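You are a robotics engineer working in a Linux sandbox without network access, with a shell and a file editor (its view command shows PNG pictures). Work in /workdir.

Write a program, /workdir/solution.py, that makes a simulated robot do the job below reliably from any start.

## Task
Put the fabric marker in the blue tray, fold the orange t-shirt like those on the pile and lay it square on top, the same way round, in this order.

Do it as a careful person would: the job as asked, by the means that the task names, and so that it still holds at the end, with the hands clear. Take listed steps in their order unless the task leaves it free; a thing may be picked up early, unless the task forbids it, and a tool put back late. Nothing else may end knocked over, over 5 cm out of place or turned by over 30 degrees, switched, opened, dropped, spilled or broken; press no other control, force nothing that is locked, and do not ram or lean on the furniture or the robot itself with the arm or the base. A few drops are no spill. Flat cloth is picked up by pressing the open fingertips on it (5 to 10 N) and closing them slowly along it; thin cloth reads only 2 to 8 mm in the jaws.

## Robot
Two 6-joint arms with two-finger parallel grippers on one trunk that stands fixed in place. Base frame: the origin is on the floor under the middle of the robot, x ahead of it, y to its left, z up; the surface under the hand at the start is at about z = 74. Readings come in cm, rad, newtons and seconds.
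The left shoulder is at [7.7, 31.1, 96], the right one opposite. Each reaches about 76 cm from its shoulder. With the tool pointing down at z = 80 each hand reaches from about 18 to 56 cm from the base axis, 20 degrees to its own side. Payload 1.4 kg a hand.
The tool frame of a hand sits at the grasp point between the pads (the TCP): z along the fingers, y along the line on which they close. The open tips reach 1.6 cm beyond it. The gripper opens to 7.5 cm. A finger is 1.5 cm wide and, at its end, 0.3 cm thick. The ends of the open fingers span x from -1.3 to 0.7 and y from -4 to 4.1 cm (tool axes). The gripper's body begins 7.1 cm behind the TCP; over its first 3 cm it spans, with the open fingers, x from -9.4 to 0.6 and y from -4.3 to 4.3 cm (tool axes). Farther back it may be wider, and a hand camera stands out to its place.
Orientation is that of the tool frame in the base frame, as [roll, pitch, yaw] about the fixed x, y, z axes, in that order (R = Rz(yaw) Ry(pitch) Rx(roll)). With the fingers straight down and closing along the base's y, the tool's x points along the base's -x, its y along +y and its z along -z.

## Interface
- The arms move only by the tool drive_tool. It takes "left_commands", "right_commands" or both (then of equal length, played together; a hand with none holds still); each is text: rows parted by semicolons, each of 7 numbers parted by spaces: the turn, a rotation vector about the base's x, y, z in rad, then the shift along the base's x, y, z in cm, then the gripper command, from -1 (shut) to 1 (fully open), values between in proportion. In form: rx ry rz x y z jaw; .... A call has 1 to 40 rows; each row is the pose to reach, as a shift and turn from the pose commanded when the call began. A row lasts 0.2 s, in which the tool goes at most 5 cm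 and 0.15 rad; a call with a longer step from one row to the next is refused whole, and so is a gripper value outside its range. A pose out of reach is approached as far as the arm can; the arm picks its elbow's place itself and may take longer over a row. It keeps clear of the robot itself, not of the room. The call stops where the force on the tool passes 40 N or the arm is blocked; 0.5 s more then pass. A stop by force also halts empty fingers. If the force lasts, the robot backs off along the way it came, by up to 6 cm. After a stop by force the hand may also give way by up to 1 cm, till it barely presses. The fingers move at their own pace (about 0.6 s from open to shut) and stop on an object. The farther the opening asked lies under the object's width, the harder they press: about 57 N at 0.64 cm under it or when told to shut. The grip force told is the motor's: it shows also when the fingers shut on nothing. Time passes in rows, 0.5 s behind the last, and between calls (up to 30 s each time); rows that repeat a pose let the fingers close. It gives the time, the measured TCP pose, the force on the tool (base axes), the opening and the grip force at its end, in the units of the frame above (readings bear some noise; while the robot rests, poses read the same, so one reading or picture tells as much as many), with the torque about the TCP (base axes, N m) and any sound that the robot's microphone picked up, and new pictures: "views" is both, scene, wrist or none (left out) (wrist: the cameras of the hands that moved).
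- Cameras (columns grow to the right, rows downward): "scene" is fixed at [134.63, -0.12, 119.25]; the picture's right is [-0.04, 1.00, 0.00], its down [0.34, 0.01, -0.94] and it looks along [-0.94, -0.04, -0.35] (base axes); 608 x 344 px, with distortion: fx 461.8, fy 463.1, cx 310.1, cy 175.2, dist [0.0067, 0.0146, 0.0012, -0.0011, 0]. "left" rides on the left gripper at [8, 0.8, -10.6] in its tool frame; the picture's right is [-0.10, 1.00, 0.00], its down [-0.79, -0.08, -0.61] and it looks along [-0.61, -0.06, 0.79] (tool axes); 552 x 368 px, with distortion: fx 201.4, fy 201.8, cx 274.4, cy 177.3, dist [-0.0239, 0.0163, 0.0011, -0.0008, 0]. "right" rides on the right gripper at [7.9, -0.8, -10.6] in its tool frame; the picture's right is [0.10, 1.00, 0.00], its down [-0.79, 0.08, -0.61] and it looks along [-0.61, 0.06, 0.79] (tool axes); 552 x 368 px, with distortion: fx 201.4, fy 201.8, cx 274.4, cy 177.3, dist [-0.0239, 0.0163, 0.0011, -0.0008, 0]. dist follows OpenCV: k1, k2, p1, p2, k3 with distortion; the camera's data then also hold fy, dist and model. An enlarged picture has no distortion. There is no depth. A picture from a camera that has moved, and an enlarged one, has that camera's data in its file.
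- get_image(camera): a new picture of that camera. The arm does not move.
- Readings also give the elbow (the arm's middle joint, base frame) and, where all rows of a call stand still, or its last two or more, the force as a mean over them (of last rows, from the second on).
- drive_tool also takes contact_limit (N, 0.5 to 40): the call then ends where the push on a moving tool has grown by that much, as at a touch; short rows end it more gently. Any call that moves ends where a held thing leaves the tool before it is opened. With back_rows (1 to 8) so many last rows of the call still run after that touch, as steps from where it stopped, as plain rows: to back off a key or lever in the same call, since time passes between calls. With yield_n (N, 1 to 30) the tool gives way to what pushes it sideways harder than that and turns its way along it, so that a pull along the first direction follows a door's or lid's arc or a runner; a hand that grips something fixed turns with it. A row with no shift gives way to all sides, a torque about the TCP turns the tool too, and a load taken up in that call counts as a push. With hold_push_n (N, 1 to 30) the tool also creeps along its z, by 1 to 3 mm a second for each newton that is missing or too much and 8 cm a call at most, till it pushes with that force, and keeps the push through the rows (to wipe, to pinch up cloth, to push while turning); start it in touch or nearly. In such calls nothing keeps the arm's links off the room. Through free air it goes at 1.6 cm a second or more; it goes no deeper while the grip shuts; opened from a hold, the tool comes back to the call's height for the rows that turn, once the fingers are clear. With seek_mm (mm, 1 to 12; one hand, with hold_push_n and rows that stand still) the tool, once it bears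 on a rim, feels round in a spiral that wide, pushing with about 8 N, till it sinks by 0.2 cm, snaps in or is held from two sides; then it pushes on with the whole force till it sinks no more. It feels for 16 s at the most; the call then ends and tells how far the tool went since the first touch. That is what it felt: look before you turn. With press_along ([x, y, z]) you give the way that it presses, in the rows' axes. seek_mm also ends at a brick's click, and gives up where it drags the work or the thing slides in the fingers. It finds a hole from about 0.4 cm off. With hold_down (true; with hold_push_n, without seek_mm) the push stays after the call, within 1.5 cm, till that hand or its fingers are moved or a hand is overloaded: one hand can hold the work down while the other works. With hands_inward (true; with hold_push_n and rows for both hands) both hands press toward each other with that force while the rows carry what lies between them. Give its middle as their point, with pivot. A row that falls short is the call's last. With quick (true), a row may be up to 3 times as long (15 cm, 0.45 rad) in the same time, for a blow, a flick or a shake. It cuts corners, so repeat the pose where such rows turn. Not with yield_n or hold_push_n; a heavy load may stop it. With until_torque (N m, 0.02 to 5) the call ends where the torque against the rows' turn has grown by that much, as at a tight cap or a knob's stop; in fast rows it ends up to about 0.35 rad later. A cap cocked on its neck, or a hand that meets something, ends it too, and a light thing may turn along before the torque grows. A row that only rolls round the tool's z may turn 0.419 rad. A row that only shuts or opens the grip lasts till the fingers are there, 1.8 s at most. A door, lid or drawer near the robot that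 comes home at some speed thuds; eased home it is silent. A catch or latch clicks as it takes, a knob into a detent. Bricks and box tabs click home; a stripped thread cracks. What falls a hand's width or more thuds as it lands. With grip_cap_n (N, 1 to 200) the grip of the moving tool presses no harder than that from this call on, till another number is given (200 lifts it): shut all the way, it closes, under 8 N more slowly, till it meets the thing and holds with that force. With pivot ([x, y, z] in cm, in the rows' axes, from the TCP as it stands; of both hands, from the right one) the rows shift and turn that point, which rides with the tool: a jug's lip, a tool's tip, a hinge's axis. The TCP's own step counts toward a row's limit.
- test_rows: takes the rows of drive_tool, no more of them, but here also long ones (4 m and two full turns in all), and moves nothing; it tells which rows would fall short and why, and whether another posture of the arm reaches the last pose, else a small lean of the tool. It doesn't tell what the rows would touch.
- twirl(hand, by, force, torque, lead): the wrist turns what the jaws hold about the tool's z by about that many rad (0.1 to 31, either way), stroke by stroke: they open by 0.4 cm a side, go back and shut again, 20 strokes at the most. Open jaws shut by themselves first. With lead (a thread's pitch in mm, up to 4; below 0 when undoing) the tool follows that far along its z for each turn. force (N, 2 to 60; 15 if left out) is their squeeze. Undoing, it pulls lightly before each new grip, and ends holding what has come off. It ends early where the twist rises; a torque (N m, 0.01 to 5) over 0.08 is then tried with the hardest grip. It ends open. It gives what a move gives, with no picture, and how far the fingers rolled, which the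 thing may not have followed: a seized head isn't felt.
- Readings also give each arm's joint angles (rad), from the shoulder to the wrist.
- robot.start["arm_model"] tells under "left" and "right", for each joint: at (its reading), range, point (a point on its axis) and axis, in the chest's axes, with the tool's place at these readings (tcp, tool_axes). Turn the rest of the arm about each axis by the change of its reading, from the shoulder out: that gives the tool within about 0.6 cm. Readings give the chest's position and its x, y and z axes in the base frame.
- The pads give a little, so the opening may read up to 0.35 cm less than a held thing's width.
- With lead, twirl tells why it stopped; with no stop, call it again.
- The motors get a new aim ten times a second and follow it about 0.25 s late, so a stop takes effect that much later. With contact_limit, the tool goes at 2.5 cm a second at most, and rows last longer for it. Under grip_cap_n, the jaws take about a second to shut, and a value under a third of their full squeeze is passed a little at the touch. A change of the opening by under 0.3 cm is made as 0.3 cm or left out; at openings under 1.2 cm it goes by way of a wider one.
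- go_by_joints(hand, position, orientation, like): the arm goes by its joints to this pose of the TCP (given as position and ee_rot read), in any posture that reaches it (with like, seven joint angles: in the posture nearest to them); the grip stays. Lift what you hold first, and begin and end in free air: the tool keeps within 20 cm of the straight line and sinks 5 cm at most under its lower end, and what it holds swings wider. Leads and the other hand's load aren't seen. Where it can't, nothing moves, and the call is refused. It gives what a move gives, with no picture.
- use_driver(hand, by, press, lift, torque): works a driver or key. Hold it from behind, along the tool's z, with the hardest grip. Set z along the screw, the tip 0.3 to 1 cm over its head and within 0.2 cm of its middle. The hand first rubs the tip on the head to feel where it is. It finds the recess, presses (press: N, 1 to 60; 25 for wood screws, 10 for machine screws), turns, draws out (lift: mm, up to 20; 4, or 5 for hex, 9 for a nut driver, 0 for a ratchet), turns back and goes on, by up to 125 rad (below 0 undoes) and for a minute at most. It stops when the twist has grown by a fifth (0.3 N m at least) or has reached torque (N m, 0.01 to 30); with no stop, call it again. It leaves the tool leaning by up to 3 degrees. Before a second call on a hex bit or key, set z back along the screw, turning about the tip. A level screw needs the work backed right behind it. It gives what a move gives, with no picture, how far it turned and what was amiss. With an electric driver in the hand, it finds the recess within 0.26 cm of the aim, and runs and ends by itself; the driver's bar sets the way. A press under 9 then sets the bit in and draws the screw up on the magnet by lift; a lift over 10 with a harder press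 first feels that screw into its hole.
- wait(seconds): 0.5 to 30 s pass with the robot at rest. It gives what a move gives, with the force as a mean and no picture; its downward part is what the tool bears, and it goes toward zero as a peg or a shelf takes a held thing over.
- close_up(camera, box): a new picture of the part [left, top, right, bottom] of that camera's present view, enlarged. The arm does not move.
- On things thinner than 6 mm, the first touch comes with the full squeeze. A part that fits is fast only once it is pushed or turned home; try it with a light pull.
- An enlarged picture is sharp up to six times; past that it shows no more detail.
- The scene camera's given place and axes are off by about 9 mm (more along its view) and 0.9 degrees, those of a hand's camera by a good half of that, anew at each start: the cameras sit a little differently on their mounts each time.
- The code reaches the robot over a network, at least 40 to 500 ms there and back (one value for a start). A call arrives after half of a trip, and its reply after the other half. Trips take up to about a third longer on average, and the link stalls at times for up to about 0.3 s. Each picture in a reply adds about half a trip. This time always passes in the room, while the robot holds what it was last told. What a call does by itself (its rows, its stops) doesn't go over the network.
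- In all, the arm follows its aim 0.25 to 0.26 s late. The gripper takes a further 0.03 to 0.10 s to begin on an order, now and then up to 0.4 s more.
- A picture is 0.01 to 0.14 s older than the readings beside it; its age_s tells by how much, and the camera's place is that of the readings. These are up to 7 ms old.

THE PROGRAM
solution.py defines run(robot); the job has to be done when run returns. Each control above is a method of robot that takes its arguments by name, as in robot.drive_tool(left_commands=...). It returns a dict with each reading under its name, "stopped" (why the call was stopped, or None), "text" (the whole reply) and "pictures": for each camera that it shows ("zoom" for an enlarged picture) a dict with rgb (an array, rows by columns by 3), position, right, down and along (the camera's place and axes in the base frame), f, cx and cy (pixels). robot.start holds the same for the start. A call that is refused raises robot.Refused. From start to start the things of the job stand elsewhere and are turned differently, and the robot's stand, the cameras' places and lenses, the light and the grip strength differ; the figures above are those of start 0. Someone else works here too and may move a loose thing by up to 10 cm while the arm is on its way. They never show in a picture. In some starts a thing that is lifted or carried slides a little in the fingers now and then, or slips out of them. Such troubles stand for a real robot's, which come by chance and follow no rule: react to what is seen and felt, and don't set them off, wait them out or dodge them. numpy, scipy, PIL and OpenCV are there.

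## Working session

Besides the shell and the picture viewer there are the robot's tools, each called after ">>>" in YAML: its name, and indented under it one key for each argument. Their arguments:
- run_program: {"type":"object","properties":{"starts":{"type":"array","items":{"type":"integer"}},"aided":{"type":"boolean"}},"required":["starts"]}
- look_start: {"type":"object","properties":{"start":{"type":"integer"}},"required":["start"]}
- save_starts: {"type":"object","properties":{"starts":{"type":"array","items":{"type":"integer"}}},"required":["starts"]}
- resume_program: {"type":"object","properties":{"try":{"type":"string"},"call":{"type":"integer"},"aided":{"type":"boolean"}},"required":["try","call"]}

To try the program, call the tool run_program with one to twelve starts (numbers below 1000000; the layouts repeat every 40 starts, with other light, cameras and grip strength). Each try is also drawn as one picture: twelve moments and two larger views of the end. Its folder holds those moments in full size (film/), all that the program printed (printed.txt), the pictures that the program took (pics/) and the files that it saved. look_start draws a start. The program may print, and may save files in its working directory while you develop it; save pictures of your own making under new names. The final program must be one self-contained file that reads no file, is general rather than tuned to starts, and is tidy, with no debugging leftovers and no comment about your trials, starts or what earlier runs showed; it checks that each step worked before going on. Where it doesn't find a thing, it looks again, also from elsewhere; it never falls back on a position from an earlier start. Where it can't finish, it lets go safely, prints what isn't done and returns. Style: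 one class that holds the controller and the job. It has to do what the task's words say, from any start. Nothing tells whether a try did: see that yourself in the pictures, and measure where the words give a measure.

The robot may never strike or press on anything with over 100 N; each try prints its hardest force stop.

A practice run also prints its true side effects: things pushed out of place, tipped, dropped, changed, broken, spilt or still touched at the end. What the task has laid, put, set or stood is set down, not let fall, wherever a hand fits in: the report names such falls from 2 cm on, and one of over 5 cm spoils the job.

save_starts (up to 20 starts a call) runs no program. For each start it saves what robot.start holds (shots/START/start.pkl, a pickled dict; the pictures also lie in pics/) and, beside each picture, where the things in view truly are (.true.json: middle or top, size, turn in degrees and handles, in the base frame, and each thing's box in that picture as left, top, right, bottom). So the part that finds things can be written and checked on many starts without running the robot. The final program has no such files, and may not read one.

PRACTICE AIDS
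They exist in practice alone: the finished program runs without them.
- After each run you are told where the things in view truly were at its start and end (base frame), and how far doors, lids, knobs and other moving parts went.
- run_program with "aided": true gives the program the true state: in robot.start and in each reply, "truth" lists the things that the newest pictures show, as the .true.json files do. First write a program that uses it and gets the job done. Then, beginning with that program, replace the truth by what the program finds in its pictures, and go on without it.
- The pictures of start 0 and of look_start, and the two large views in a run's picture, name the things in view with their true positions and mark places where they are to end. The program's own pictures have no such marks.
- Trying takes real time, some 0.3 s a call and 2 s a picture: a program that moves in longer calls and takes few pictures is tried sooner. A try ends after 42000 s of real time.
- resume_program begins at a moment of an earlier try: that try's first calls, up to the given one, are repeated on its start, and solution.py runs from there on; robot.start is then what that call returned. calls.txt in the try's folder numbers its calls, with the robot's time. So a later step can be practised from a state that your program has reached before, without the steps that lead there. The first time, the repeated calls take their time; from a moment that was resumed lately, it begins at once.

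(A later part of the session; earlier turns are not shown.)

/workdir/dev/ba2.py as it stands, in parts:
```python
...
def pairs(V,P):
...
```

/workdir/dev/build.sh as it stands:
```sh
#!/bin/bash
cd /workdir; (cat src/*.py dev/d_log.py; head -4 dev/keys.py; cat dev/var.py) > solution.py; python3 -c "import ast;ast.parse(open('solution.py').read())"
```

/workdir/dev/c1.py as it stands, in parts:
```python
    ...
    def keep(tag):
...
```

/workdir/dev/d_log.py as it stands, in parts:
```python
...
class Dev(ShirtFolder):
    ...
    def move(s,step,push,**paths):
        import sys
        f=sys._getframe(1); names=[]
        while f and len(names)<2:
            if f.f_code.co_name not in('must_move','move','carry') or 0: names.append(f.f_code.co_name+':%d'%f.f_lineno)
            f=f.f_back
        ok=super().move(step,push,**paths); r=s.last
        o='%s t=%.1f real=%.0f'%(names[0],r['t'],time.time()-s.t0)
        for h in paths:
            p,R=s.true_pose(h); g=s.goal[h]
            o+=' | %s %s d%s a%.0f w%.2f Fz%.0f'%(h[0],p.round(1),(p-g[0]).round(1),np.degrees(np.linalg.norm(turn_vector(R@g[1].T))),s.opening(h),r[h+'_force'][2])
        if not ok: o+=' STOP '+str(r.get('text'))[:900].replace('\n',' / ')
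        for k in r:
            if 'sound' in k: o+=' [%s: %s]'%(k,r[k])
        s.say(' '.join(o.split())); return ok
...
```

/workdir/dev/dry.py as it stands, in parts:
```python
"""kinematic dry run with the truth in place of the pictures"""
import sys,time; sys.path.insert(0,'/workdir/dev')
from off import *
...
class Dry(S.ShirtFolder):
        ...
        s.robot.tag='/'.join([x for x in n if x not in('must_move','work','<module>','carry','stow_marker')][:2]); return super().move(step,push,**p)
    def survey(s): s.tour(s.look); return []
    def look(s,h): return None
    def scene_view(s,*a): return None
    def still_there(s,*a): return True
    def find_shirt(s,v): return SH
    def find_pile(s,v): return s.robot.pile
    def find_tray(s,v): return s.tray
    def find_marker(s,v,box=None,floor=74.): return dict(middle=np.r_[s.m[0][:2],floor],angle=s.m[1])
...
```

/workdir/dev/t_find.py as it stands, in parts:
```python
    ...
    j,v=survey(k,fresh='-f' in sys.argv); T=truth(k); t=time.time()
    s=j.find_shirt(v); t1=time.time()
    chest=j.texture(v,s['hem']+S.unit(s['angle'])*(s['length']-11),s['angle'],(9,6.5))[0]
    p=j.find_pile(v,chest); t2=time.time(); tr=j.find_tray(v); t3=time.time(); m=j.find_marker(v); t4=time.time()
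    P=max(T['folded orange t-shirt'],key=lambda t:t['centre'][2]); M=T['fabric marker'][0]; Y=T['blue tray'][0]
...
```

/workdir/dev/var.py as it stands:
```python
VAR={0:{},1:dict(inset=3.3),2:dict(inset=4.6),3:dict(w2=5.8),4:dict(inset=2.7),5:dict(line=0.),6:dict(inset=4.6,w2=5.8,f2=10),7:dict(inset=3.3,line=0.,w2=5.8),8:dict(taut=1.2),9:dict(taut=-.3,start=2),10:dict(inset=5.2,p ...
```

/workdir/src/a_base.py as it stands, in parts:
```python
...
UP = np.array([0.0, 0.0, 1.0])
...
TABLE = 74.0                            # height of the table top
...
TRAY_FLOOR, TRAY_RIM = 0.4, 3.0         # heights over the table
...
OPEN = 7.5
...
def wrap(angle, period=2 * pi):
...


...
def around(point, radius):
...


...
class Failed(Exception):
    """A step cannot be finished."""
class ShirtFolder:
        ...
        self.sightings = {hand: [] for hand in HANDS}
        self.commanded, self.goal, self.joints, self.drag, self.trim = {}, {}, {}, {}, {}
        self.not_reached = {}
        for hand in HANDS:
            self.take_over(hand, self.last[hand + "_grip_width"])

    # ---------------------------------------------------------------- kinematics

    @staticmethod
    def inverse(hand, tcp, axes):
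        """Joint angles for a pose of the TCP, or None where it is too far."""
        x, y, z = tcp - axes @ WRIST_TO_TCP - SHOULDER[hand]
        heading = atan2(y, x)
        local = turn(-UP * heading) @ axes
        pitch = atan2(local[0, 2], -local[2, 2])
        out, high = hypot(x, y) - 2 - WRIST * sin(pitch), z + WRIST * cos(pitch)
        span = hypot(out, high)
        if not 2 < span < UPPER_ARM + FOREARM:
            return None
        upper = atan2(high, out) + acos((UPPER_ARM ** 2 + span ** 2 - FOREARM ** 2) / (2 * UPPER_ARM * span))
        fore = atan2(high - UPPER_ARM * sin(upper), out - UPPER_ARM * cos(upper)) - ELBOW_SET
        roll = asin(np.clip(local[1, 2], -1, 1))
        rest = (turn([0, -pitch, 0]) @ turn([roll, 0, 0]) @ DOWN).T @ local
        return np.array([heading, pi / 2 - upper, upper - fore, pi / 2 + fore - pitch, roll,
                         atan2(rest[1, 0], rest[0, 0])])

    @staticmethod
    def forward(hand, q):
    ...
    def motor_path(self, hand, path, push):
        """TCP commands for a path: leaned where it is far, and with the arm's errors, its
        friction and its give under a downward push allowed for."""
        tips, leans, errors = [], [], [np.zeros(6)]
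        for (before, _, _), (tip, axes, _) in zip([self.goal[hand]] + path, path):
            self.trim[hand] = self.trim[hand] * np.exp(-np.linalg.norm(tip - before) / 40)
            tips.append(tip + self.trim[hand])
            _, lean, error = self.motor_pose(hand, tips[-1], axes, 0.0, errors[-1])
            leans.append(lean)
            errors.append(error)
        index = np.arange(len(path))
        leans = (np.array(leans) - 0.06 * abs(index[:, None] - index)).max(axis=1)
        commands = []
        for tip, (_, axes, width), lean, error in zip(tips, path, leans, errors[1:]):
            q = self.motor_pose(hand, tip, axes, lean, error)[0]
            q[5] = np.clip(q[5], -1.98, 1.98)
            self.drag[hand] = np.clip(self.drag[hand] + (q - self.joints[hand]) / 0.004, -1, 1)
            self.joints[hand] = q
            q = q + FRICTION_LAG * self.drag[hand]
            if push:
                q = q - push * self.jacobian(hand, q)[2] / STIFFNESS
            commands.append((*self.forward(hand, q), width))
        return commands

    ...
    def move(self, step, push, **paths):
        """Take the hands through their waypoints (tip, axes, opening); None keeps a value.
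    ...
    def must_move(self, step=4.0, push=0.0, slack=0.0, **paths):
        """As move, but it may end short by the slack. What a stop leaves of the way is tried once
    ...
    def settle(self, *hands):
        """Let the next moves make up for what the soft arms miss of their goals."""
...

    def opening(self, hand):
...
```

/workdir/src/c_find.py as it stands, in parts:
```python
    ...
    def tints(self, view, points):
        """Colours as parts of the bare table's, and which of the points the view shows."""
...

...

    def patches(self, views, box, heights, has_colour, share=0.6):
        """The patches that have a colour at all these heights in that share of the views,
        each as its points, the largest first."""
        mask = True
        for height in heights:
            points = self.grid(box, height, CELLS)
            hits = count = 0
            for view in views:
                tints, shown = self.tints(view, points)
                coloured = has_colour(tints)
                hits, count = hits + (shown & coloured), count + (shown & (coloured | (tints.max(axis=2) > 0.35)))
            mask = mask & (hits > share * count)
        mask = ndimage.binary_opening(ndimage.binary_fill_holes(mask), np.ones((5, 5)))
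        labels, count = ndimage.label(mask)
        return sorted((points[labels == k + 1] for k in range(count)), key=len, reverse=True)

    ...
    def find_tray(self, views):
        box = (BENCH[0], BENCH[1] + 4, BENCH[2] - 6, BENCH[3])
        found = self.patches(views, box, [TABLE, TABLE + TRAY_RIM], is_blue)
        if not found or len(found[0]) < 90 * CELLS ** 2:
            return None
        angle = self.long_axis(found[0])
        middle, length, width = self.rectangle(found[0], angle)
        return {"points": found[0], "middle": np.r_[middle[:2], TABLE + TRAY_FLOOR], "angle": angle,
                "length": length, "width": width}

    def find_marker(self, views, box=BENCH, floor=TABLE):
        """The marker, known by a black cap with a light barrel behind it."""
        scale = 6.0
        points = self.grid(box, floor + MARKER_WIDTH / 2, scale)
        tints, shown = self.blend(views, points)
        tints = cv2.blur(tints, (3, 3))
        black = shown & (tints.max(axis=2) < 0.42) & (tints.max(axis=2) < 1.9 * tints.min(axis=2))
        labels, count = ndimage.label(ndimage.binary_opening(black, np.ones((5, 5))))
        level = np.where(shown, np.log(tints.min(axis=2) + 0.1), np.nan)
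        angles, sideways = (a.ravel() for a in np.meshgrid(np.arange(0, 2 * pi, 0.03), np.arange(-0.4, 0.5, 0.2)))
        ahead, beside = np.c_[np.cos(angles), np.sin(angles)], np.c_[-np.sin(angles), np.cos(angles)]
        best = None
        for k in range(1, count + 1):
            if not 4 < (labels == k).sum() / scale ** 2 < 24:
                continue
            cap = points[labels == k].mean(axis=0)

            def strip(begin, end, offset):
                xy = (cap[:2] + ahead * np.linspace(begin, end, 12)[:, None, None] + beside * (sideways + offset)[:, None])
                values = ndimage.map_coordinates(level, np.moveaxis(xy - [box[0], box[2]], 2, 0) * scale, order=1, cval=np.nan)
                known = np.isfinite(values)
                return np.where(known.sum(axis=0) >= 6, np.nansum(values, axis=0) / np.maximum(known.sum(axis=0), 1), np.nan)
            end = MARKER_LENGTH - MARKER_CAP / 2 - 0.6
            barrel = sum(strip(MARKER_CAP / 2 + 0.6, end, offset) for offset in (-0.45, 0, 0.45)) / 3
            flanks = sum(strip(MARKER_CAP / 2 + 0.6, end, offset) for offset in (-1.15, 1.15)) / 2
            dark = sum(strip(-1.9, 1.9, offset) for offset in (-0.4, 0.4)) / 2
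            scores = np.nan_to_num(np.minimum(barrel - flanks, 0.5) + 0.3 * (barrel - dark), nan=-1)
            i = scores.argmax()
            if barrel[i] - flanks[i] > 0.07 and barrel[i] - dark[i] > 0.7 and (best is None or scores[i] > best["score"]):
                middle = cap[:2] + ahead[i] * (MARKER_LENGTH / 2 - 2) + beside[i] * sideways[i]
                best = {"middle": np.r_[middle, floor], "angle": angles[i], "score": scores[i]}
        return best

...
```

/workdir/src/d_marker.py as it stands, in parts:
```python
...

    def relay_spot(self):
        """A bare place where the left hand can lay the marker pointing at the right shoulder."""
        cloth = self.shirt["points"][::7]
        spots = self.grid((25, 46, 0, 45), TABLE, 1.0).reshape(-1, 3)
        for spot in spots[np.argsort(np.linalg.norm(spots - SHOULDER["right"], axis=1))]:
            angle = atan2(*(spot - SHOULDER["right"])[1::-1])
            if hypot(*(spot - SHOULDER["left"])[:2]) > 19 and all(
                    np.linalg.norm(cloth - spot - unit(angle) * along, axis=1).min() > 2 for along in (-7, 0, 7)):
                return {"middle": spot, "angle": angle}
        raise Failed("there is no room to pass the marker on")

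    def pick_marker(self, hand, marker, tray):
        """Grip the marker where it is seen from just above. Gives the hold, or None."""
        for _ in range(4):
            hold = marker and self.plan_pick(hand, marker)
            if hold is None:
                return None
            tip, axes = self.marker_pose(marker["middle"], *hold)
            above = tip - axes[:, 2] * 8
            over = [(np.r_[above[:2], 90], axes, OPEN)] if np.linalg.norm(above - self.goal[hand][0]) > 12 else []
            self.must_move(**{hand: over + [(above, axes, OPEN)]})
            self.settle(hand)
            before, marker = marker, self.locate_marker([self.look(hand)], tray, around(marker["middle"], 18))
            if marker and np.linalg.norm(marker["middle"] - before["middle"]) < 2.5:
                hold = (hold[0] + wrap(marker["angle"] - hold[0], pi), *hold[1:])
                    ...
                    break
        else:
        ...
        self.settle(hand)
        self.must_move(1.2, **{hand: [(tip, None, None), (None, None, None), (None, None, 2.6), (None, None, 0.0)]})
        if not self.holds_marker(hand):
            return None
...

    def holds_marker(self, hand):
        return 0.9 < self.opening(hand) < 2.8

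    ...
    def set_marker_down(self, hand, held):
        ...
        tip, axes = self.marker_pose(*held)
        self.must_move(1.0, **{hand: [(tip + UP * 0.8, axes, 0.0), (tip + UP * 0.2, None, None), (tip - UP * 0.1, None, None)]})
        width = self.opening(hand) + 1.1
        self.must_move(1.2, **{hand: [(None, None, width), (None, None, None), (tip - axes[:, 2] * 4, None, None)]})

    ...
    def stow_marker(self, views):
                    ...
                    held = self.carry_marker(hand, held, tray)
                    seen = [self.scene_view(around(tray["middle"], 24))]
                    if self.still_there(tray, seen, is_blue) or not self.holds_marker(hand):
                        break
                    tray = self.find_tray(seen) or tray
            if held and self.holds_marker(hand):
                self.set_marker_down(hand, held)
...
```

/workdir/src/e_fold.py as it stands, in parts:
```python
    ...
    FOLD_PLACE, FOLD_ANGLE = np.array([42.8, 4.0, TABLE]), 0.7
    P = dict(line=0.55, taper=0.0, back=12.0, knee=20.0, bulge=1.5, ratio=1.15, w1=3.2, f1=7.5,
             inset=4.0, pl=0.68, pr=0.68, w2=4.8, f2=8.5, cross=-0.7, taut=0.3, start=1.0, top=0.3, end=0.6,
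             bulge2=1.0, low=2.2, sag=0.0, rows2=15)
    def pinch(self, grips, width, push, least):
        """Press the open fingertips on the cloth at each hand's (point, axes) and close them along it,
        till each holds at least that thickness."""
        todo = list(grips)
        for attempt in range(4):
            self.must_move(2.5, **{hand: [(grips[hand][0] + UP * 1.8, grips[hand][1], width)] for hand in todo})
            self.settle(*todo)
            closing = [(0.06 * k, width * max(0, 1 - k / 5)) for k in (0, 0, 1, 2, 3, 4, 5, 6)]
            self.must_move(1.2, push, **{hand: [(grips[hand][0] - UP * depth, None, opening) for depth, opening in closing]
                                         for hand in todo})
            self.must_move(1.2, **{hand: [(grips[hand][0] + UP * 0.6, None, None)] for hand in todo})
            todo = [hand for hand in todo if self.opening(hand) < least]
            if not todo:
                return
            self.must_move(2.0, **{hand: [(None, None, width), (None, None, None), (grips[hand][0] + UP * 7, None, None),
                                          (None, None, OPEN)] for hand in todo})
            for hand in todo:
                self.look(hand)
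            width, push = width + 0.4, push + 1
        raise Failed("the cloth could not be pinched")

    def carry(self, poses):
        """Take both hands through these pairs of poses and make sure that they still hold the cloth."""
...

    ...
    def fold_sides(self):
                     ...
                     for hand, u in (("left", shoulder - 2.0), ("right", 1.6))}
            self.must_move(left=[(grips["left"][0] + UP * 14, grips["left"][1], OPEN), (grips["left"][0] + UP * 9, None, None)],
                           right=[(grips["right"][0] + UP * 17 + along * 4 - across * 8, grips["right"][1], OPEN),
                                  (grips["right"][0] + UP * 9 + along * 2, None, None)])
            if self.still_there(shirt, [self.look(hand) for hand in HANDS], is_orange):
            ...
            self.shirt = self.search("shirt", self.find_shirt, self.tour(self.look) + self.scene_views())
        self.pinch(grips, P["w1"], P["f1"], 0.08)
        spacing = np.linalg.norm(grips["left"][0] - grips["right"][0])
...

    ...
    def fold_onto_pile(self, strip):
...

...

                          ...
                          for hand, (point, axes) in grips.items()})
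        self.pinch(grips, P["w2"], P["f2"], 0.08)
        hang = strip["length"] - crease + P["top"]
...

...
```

View /workdir/pics/a.png

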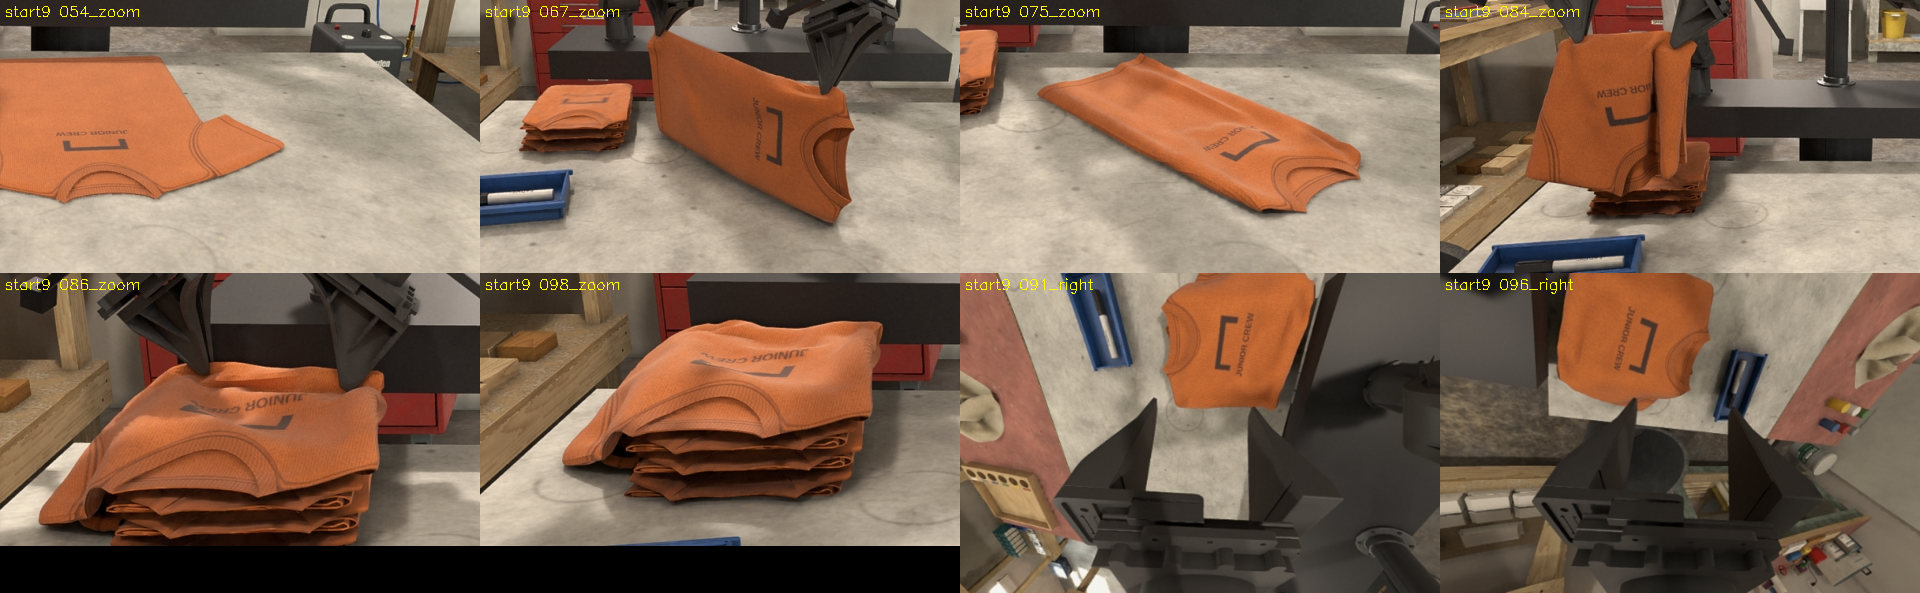

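```bash
cd /workdir && grep -ho '^[a-z0-9]* c=[-0-9.]*' runs/012_start10/out.txt | tr '\n' ';'; python3 - <<'E'
def sub(f,*pairs):
    s=open(f).read()
    for a,b in zip(pairs[::2],pairs[1::2]):
        assert s.count(a)==1,(f,a,s.count(a)); s=s.replace(a,b)
    open(f,'w').write(s)
open('/workdir/dev/ed.py','w').write('''def sub(f,*pairs):
    f='/workdir/'+f; s=open(f).read()
    for a,b in zip(pairs[::2],pairs[1::2]):
        assert s.count(a)==1,(f,a,s.count(a)); s=s.replace(a,b)
    open(f,'w').write(s)
def cut(f,begin,end,new):
    f='/workdir/'+f; s=open(f).read(); a=s.index(begin); b=s.index(end,a) if end else len(s); open(f,'w').write(s[:a]+new+s[b:])
''')
import sys; sys.path.insert(0,'/workdir/dev')
from ed import *
sub('src/a_base.py','''        commands = []
        for tip, (_, axes, width), lean, error in zip(tips, path, leans, errors[1:]):''','''        pushes = np.interp(np.linspace(0, 1, len(path)), np.linspace(0, 1, np.size(push)), np.ravel(push))
        commands = []
        for tip, (_, axes, width), lean, error, force in zip(tips, path, leans, errors[1:], pushes):''',
'''            if push:
                q = q - push * self''','''            if force:
                q = q - force * self''')
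sub('src/c_find.py','def patches(self, views, box, heights, has_colour, share=0.6):','def patches(self, views, box, heights, has_colour, share=0.6, convex=False):',
'''                coloured = has_colour(tints)
''','''                coloured = self.hull(shown & has_colour(tints)) if convex else has_colour(tints)
''','''    def patches(''','''    @staticmethod
    def hull(mask):
        """The convex hull of a mask's largest cluster."""
        mask = ndimage.binary_opening(mask, np.ones((2, 2)))
        labels, count = ndimage.label(ndimage.binary_dilation(mask, np.ones((9, 9))))
        filled = np.zeros(mask.shape, np.uint8)
        if count:
            cells = np.argwhere(mask & (labels == np.bincount(labels[mask]).argmax()))
            cv2.fillConvexPoly(filled, cv2.convexHull(cells[:, ::-1].astype(np.int32)), 1)
        return filled > 0

    def patches(''',
'[TABLE, TABLE + TRAY_RIM], is_blue)','[TABLE, TABLE + TRAY_RIM], is_blue, convex=True)',
'''        black = shown & (tints.max(axis=2) < 0.42) & (tints.max(axis=2) < 1.9 * tints.min(axis=2))
        labels, count = ndimage.label(ndimage.binary_opening(black, np.ones((5, 5))))
''','''        grey = shown & (tints.max(axis=2) < 1.7 * tints.min(axis=2))
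        caps = []
        for limit in (0.35, 0.48, 0.62):
            labels, count = ndimage.label(ndimage.binary_opening(grey & (tints.max(axis=2) < limit), np.ones((5, 5))))
            caps += [points[labels == k + 1].mean(axis=0) for k in range(count) if 5 < (labels == k + 1).sum() / scale ** 2 < 24]
''','''        for k in range(1, count + 1):
            if not 4 < (labels == k).sum() / scale ** 2 < 24:
                continue
            cap = points[labels == k].mean(axis=0)

''','''        for cap in caps:
''','barrel[i] - dark[i] > 0.7','barrel[i] - dark[i] > 0.5')
sub('src/d_marker.py','''        self.must_move(1.2, **{hand: [(tip, None, None), (None, None, None), (None, None, 2.6), (None, None, 0.0)]})
''','''        self.lower(hand, tip, axes)
        self.must_move(**{hand: [(None, None, 2.6), (None, None, 0.0)]})
''','''    def holds_marker''','''    def lower(self, hand, tip, axes):
        """Come down on a place ever more slowly; a touch may end it early."""
        self.move(1.0, 0.0, **{hand: [(tip + UP * height, axes, None) for height in (1.7, 1.2, 0.85, 0.6, 0.38, 0.18, 0.0)]})

    def holds_marker''','''        self.must_move(1.0, **{hand: [(tip + UP * 0.8, axes, 0.0), (tip + UP * 0.2, None, None), (tip - UP * 0.1, None, None)]})
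''','''        self.lower(hand, tip - UP * 0.1, axes)
''','''                    seen = [self.scene_view(around(tray["middle"], 24))]
                    if self.still_there(tray, seen, is_blue) or not self.holds_marker(hand):
                        break
                    tray = self.find_tray(seen) or tray
''','''                    seen = self.find_tray([self.scene_view(around(tray["middle"], 24))])
                    if not (seen and self.has_moved(tray, seen) and self.holds_marker(hand)):
                        break
                    tray = seen
''','''    def relay_spot''','''    @staticmethod
    def has_moved(tray, seen):
        """Whether a tray that may be partly hidden is seen somewhere else."""
        hidden = abs(seen["length"] - tray["length"]) + abs(seen["width"] - tray["width"])
        return (np.linalg.norm(seen["middle"] - tray["middle"]) > 1 + hidden
                or abs(wrap(seen["angle"] - tray["angle"], pi)) > 0.12 + 0.1 * hidden)

    def relay_spot''')
cut('src/e_fold.py','        todo = list(grips)','    def carry','''        todo = list(grips)
        for _ in range(4):
            self.must_move(2.5, **{hand: [(grips[hand][0] + UP * 2.0, grips[hand][1], width)] for hand in todo})
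            self.settle(*todo)
            rows = ([(height, width, 0.0) for height in (1.4, 1.0, 0.65, 0.3, 0.0)]
                    + [(0.0, width, push * part) for part in (0.15, 0.35, 0.65, 1.0, 1.0)]
                    + [(-0.06 * k, width * max(0, 1 - k / 5), push) for k in range(1, 7)])
            if self.move(1.2, [row[2] for row in rows], **{
                    hand: [(grips[hand][0] + UP * height, None, opening) for height, opening, _ in rows] for hand in todo}):
                todo = [hand for hand in todo if self.opening(hand) < least]
            self.must_move(1.2, **{hand: [(grips[hand][0] + UP * 0.6, None, None)] for hand in grips})
            if not todo:
                return
            self.must_move(2.0, **{hand: [(None, None, width), (None, None, None), (grips[hand][0] + UP * 2.5, None, None)]
                                   for hand in todo})
            width, push = width + 0.7, push + 1
        raise Failed("the cloth could not be pinched")

''')
sub('src/e_fold.py','''OPEN), (grips["left"][0] + UP * 9, None, None)],
                           right=[(grips["right"][0] + UP * 17 + along * 4 - across * 8, grips["right"][1], OPEN),
                                  (grips["right"][0] + UP * 9 + along * 2, None, None)])''','''P["w1"]), (grips["left"][0] + UP * 9, None, None)],
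                           right=[(grips["right"][0] + UP * 17 + along * 6 - across * 18, grips["right"][1], P["w1"]),
                                  (grips["right"][0] + UP * 8 + along * 3 - across * 11, None, None)])''',
'''        self.pinch(grips, P["w1"]''','''        self.must_move(2.5, left=[(grips["left"][0] + UP * 5, None, None), (grips["left"][0] + UP * 2, None, None)],
                       right=[(grips["right"][0] + UP * 2.5 + along - across * 4, None, None), (grips["right"][0] + UP * 2, None, None)])
        self.pinch(grips, P["w1"]''',
'line=0.55','line=-0.8','pl=0.68, pr=0.68, w2=4.8, f2=8.5','pl=0.7, pr=0.5, w2=5.6, f2=8.5, least=0.42','P["f2"], 0.08)','P["f2"], P["least"])')
sub('dev/d_log.py',"""o+=' STOP '+str(r.get('text'))[:900].replace('\\n',' / ')""","""o+=' STOP '+str(r['stopped'])[:90]+str([k[:5]+str(v) for k,v in r.items() if 'reach' in k])""",
"    def survey(s):\n","    def look(s,h):\n        v=super().look(h); s.keep.setdefault('looks',[]).append(v); return v\n    def scene_view(s,*a):\n        v=super().scene_view(*a); s.keep.setdefault('zooms',[]).append(v); return v\n    def survey(s):\n")
E
echo 'VAR={}' > dev/var.py; sed -i 's/s=j.find_shirt(v); t1/s=j.shirt=j.find_shirt(v); t1/; /chest=/d; s/find_pile(v,chest)/find_pile(v)/' dev/t_find.py; sed -i "s/^VAR.*/VAR={}/" dev/var.py; dev/build.sh; python3 dev/dry.py 3 10 | cut -c1-250; python3 dev/t_find.py | sed 's/array//g; s/[()'"'"',]//g; s/  */ /g; s/^\([0-9]*\).* T \(.*\) T /\1 T \2 T /'
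```

```text
above c=4.8;press c=6.1;pinch c=6.3;up c=6.4;lift c=5.8;stage1 c=12.2;stage2 c=10.2;release c=11.2;away c=8.6;above2 c=4.3;press c=4.6;pinch c=6.0;lift2 c=4.5;carry c=4.6;lay c=4.2;release2 c=4.2;away2 c=7.3;3 t=125 [[1.2, 0.0, 0.0], [-1.2, 0.4, 0.0]] reach 0.7(fold_onto_pile) arms 4.0(fold_sides) cam 1.6(pinch/fold_ont) beam -0.1(fold_sides) pile 8.9(carry_marker) 
10 t=124 [[1.2, 0.0, 0.0], [1.0, 0.4, 0.0]] reach 0.7(fold_onto_pile) arms 4.0(fold_sides) cam 1.6(pinch/fold_ont) beam -0.1(fold_sides) pile 5.0(carry_marker) 
40 T [-0.28 -0.05] -2.7 18.4 9.4 T [-0.34 -0.04] 0.4 18.8 10.4 M [0.05 0.08] -0.6 0.67
43 T [1.61 0.2 ] -0.8 18.8 9.5 T [ 1.21 -0.17] 0.2 19.5 9.6 M [0.98 0.1 ] 1.5 0.85
46 T [ 0.21 -0.29] 0.4 19.1 9.4 T [-0.27 -0.57] -0.3 19.7 9.7 M [-0.09 0.68] -0.4 0.77
49 T [ 0.38 -0.48] -0.5 18.3 9.5 T [ 0.03 -0.38] 0.3 20.1 9.4 M [ 0.28 -0.04] -0.1 0.75
52 T [-0.18 -0.14] -0.3 18.7 9.4 T [-0.28 0.26] -0.3 19.0 9.3 M [-0.6 0.49] -2.4 0.68
55 T [ 0.19 -0.5 ] 0.2 19.0 9.2 T [-0.28 -0.25] 0.1 19.0 9.5 M [ 0.29 -0.42] 0.2 0.82
58 T [0.31 0.13] 0.5 19.2 9.3 T [-0.26 0.15] 0.5 19.3 9.4 M [-0.32 0.87] -0.1 0.75
61 T [ 0.18 -0.73] 1.0 19.0 9.4 T [-0.19 -0.51] -0.3 19.2 9.4 M [ 0.08 -0.23] -0.1 0.82
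64 T [ 0.23 -0.27] 2.0 18.5 9.0 T [-0.21 -0.4 ] -0.4 18.9 9.2 M [-0.12 -0.04] -0.2 0.71
67 T [-0.27 -0.49] -0.4 18.9 9.4 T [-0.77 -0.36] -0.7 18.7 9.3 M [-0.44 0.31] 0.2 0.84
70 T [ 0.58 -0.67] 1.0 19.0 8.9 T [ 0.4 -0.57] 0.2 19.0 10.3 M [ 0.27 -0.19] 0.3 0.80
73 T [ 0.47 -0.08] 0.2 18.8 9.3 T [-0.08 0.02] 0.4 19.2 9.4 M [0.24 0.54] -0.9 0.69
[0.22 0.65 0.61 0.55]
```

```bash
cd /workdir && ls && wc -l src/*.py dev/*.py && cat src/a_base.py
```

```text
dev
out.txt
pics
runs
shots
solution.py
src
start0
   303 src/a_base.py
   283 src/b_see.py
   197 src/c_find.py
   154 src/d_marker.py
   148 src/e_fold.py
    14 src/f_run.py
    55 dev/ba.py
    43 dev/ba2.py
    23 dev/ba3.py
    29 dev/c1.py
    53 dev/d_log.py
    17 dev/d_survey.py
    66 dev/dry.py
    13 dev/e1.py
    23 dev/e2.py
    36 dev/e3.py
    21 dev/e4.py
    46 dev/e5.py
    52 dev/e6.py
     7 dev/ed.py
    30 dev/fake.py
    36 dev/fit.py
    19 dev/k.py
     6 dev/keys.py
    16 dev/kin2.py
   187 dev/lib.py
    28 dev/off.py
    25 dev/p7.py
    20 dev/sheet.py
    12 dev/t1.py
    13 dev/t_find.py
    12 dev/tips.py
    15 dev/tipview.py
    29 dev/top.py
     1 dev/var.py
  2032 total
"""Puts the fabric marker in the blue tray, then folds the t-shirt onto the pile.

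Lengths are in cm, angles in rad. A hand's pose is the point between its fingertips and
the tool's axes, both in the frame of a map of the table that is made at the start.
"""
from math import acos, asin, atan2, cos, hypot, pi, sin

import cv2
import numpy as np
from scipy import ndimage
from scipy.spatial.transform import Rotation

HANDS = ("left", "right")
SIDE = {"left": 1, "right": -1}
UP = np.array([0.0, 0.0, 1.0])
DOWN = np.diag([-1.0, 1.0, -1.0])

TABLE = 74.0                            # height of the table top
BENCH = (16.0, 76.0, -54.0, 52.0)       # the part of it in use: x from, to, y from, to
CELLS = 4.0                             # cells per cm in which things are outlined
CLOTH = 0.45                            # thickness of a garment lying flat
MARKER_LENGTH, MARKER_WIDTH, MARKER_CAP = 13.6, 1.8, 4.8
TRAY_FLOOR, TRAY_RIM = 0.4, 3.0         # heights over the table

SHOULDER = {"left": np.array([6.0, 30.0, 96.0]), "right": np.array([6.0, -30.0, 96.0])}
UPPER_ARM, FOREARM, ELBOW_SET, WRIST = 26.4, 25.224, 0.2402, 7.4
WRIST_TO_TCP = np.array([4.4, 0.0, 16.63])
TCP_TO_TIP = 1.6
OPEN = 7.5
STIFFNESS = np.array([8000.0, 8000.0, 8000.0, 1000.0, 1000.0, 1000.0])     # N cm / rad
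FRICTION_LAG = np.radians([0.28, 0.7, 0.7, 0.5, 0.5, 0.35])


def turn(vector):
    return cv2.Rodrigues(np.asarray(vector, float))[0]


def turn_vector(matrix):
    return Rotation.from_matrix(matrix).as_rotvec()


def unit(angle):
    return np.array([cos(angle), sin(angle), 0.0])


def wrap(angle, period=2 * pi):
    return (angle + period / 2) % period - period / 2


def tool(yaw, pitch=0.0):
    """Axes of a hand that points down, faces along yaw and has its fingers pitched forward."""
    return turn(UP * yaw) @ turn([0, -pitch, 0]) @ DOWN


def eased(count):
    """Fractions of a way, one for each row, that start and end gently."""
    t = (np.arange(count) + 0.5) / count
    speed = np.minimum(1, np.minimum(t, 1 - t) / min(0.5, 2.5 / count))
    return np.cumsum(speed) / speed.sum()


def around(point, radius):
    return point[0] - radius, point[0] + radius, point[1] - radius, point[1] + radius


def is_orange(tint):
    return (tint[..., 0] > 1.7 * tint[..., 2]) & (tint[..., 0] > 1.25 * tint[..., 1])


def is_blue(tint):
    return tint[..., 2] > 1.7 * tint[..., 0]


class Failed(Exception):
    """A step cannot be finished."""


class ShirtFolder:
    def __init__(self, robot):
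        self.robot = robot
        self.last = robot.start
        self.sift = cv2.SIFT_create(contrastThreshold=0.012, edgeThreshold=8)
        self.map_views = []
        self.scene_pose = self.shirt = self.pile = None
        self.finger_mask, self.table_colour = {}, {}
        self.mount_shift = {hand: np.zeros(3) for hand in HANDS}
        self.arm_error = {hand: np.zeros(15) for hand in HANDS}
        self.sightings = {hand: [] for hand in HANDS}
        self.commanded, self.goal, self.joints, self.drag, self.trim = {}, {}, {}, {}, {}
        self.not_reached = {}
        for hand in HANDS:
            self.take_over(hand, self.last[hand + "_grip_width"])

    # ---------------------------------------------------------------- kinematics

    @staticmethod
    def inverse(hand, tcp, axes):
        """Joint angles for a pose of the TCP, or None where it is too far."""
        x, y, z = tcp - axes @ WRIST_TO_TCP - SHOULDER[hand]
        heading = atan2(y, x)
        local = turn(-UP * heading) @ axes
        pitch = atan2(local[0, 2], -local[2, 2])
        out, high = hypot(x, y) - 2 - WRIST * sin(pitch), z + WRIST * cos(pitch)
        span = hypot(out, high)
        if not 2 < span < UPPER_ARM + FOREARM:
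            return None
        upper = atan2(high, out) + acos((UPPER_ARM ** 2 + span ** 2 - FOREARM ** 2) / (2 * UPPER_ARM * span))
        fore = atan2(high - UPPER_ARM * sin(upper), out - UPPER_ARM * cos(upper)) - ELBOW_SET
        roll = asin(np.clip(local[1, 2], -1, 1))
        rest = (turn([0, -pitch, 0]) @ turn([roll, 0, 0]) @ DOWN).T @ local
        return np.array([heading, pi / 2 - upper, upper - fore, pi / 2 + fore - pitch, roll,
                         atan2(rest[1, 0], rest[0, 0])])

    @staticmethod
    def forward(hand, q):
        upper = pi / 2 - q[1]
        fore = upper - q[2]
        pitch = pi / 2 + fore - q[3]
        out = 2 + UPPER_ARM * cos(upper) + FOREARM * cos(fore + ELBOW_SET) + WRIST * sin(pitch)
        high = UPPER_ARM * sin(upper) + FOREARM * sin(fore + ELBOW_SET) - WRIST * cos(pitch)
        axes = turn(UP * q[0]) @ turn([0, -pitch, 0]) @ turn([q[4], 0, 0]) @ DOWN @ turn(UP * q[5])
        return SHOULDER[hand] + unit(q[0]) * out + UP * high + axes @ WRIST_TO_TCP, axes

    def jacobian(self, hand, q):
        tcp, axes = self.forward(hand, q)
        columns = []
        for step in np.eye(6) * 1e-4:
            moved, turned = self.forward(hand, q + step)
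            spin = turned @ axes.T
            columns.append([*(moved - tcp), spin[2, 1], spin[0, 2], spin[1, 0]])
        return np.array(columns).T / 1e-4

    def in_reach(self, hand, tip, axes, margin=0.08):
        q = self.inverse(hand, tip - axes[:, 2] * TCP_TO_TIP, axes)
        return q is not None and min(2.05 - q[1], q[2] - 0.4, 3.0 - q[2], 1.53 - abs(q[3]), 1.53 - abs(q[4])) > margin

    @staticmethod
    def leaned(hand, tip, axes, angle):
        """The axes with the fingers leaned away from the shoulder."""
        away = tip - SHOULDER[hand]
        return turn(np.array([away[1], -away[0], 0]) / hypot(*away[:2]) * angle) @ axes

    def lean_needed(self, hand, tip, axes, least=0.0):
        def first(angles):
            return next((a for a in angles if self.in_reach(hand, tip, self.leaned(hand, tip, axes, a))), None)
        rough = first(np.arange(least, 1.6, 0.12))
        if rough is None:
            raise Failed(f"the {hand} hand cannot reach {np.round(tip).tolist()}")
        return rough if rough == least else first(rough - 0.02 * np.arange(5, -1, -1))

    # ---------------------------------------------------------------- where the hands truly are

    def reading(self, hand):
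        return (np.array(self.last[hand + "_position"], float),
                Rotation.from_euler("xyz", self.last[hand + "_ee_rot"]).as_matrix())

    ERROR_SPREAD = np.array([0.008] * 3 + [0.05] * 3 + [0.25] * 3 + [0.006] * 3 + [1.0, 1.0, 0.5])

    def error_terms(self, hand, q):
        """How joint offsets, a shift and a turn of the tool, and a shift of the arm move the TCP."""
        axes = self.forward(hand, q)[1]
        terms = np.zeros((6, 15))
        terms[:, :6] = self.jacobian(hand, q)
        terms[:3, 6:9] = terms[3:, 9:12] = axes
        terms[:3, 12:] = np.eye(3)
        return terms * self.ERROR_SPREAD

    def true_pose(self, hand):
        """The fingertips' place and the tool's axes now."""
        tcp, axes = self.reading(hand)
        error = self.error_terms(hand, self.read_joints(hand)) @ self.arm_error[hand]
        axes = turn(error[3:]) @ axes
        return tcp + error[:3] + axes[:, 2] * TCP_TO_TIP, axes

    def read_joints(self, hand):
        q = self.inverse(hand, *self.reading(hand))
        return self.joints[hand] if q is None else q

    def motor_pose(self, hand, tip, axes, least_lean=0.0, error=np.zeros(6)):
        """The joint angles to read for a true pose, the lean it takes, and the arm's error there."""
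        for _ in range(2 if error.any() else 3):
            read_axes = turn(-error[3:]) @ axes
            lean = self.lean_needed(hand, tip - error[:3], read_axes, least_lean)
            read_axes = self.leaned(hand, tip - error[:3], read_axes, lean)
            q = self.inverse(hand, tip - error[:3] - read_axes[:, 2] * TCP_TO_TIP, read_axes)
            error = self.error_terms(hand, q) @ self.arm_error[hand]
            error[:3] += np.cross(error[3:], read_axes[:, 2] * TCP_TO_TIP)
        return q, lean, error

    def reaches(self, hand, tip, axes):
        """Whether the hand can take this pose as it is."""
        try:
            q, lean, _ = self.motor_pose(hand, tip, axes)
        except Failed:
            return False
        return lean == 0 and abs(q[5]) < 1.9

    # ---------------------------------------------------------------- motion

    def take_over(self, hand, width):
        """Plan on from where the hand is."""
        self.commanded[hand] = self.reading(hand)
        self.joints[hand] = self.read_joints(hand)
        self.drag[hand], self.trim[hand] = np.zeros(6), np.zeros(3)
        self.goal[hand] = (*self.true_pose(hand), width)

    def motor_path(self, hand, path, push):
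        """TCP commands for a path: leaned where it is far, and with the arm's errors, its
        friction and its give under a downward push allowed for."""
        tips, leans, errors = [], [], [np.zeros(6)]
        for (before, _, _), (tip, axes, _) in zip([self.goal[hand]] + path, path):
            self.trim[hand] = self.trim[hand] * np.exp(-np.linalg.norm(tip - before) / 40)
            tips.append(tip + self.trim[hand])
            _, lean, error = self.motor_pose(hand, tips[-1], axes, 0.0, errors[-1])
            leans.append(lean)
            errors.append(error)
        index = np.arange(len(path))
        leans = (np.array(leans) - 0.06 * abs(index[:, None] - index)).max(axis=1)
        pushes = np.interp(np.linspace(0, 1, len(path)), np.linspace(0, 1, np.size(push)), np.ravel(push))
        commands = []
        for tip, (_, axes, width), lean, error, force in zip(tips, path, leans, errors[1:], pushes):
            q = self.motor_pose(hand, tip, axes, lean, error)[0]
            q[5] = np.clip(q[5], -1.98, 1.98)
            self.drag[hand] = np.clip(self.drag[hand] + (q - self.joints[hand]) / 0.004, -1, 1)
            self.joints[hand] = q
            q = q + FRICTION_LAG * self.drag[hand]
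            if force:
                q = q - force * self.jacobian(hand, q)[2] / STIFFNESS
            commands.append((*self.forward(hand, q), width))
        return commands

    @staticmethod
    def between(a, b, count):
        spin = turn_vector(b[1] @ a[1].T)
        return [(a[0] + (b[0] - a[0]) * t, turn(spin * t) @ a[1], a[2] + (b[2] - a[2]) * t)
                for t in np.arange(1, count + 1) / count]

    def subdivided(self, begin, paths, step, angle):
        """The hands' paths in step with each other, with no row longer than step and angle."""
        length = max(len(path) for path in paths.values())
        rows, now = {hand: [] for hand in paths}, dict(begin)
        for i in range(length):
            then = {hand: path[min(i, len(path) - 1)] for hand, path in paths.items()}
            size = max(max(np.linalg.norm(then[hand][0] - now[hand][0]) / step,
                           np.linalg.norm(turn_vector(then[hand][1] @ now[hand][1].T)) / angle) for hand in paths)
            for hand in paths:
                rows[hand] += self.between(now[hand], then[hand], max(1, int(np.ceil(size - 1e-6))))
            now = then
        return rows

    def as_text(self, hand, rows):
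        tcp, axes = self.commanded[hand]
        return "; ".join(" ".join(f"{v:.4f}" for v in (*turn_vector(r @ axes.T), *(p - tcp),
                                                      np.clip(2 * w / OPEN - 1, -1, 1))) for p, r, w in rows)

    def move(self, step, push, **paths):
        """Take the hands through their waypoints (tip, axes, opening); None keeps a value.
        Tells whether they got there."""
        for hand, path in paths.items():
            filled = [self.goal[hand]]
            for point in path:
                filled.append(tuple(old if new is None else new for old, new in zip(filled[-1], point)))
            paths[hand] = [(np.asarray(tip, float), axes, width) for tip, axes, width in filled[1:]]
        paths = self.subdivided(self.goal, paths, step, 0.13)
        commands = {hand: self.motor_path(hand, path, push) for hand, path in paths.items()}
        begin = {hand: (*self.commanded[hand], self.goal[hand][2]) for hand in paths}
        rows = self.subdivided(begin, commands, 4.95, 0.149)
        for first in range(0, len(next(iter(rows.values()))), 40):
            part = {hand: all_rows[first:first + 40] for hand, all_rows in rows.items()}
            self.last = self.robot.drive_tool(**{hand + "_commands": self.as_text(hand, part[hand]) for hand in part})
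            if self.last["stopped"] or any("out of reach" in key for key in self.last):
                done = int(np.argmin(sum(np.linalg.norm([row[0] for row in paths[hand]] - self.true_pose(hand)[0], axis=1)
                                         for hand in paths)))
                self.not_reached = {hand: path[min(done + 1, len(path) - 1):] for hand, path in paths.items()}
                for hand in paths:
                    self.take_over(hand, paths[hand][done][2])
                return False
            for hand in paths:
                self.commanded[hand] = part[hand][-1][:2]
        for hand in paths:
            self.goal[hand] = paths[hand][-1]
        return True

    def must_move(self, step=4.0, push=0.0, slack=0.0, **paths):
        """As move, but it may end short by the slack. What a stop leaves of the way is tried once
        more, slowly, unless force stopped it."""
        for speed in (step, min(step, 1.5)):
            if self.move(speed, push, **paths):
                return
            paths = self.not_reached
            if all(np.linalg.norm(path[-1][0] - self.goal[hand][0]) < slack for hand, path in paths.items()):
                return
            if "force" in str(self.last["stopped"]):
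                break
        raise Failed(f"an arm did not get through ({self.last['stopped'] or 'out of reach'})")

    def settle(self, *hands):
        """Let the next moves make up for what the soft arms miss of their goals."""
        for hand in hands:
            self.trim[hand] = self.trim[hand] + np.clip(self.goal[hand][0] - self.true_pose(hand)[0], -1.5, 1.5)

    def opening(self, hand):
        return self.last[hand + "_grip_width"]
```

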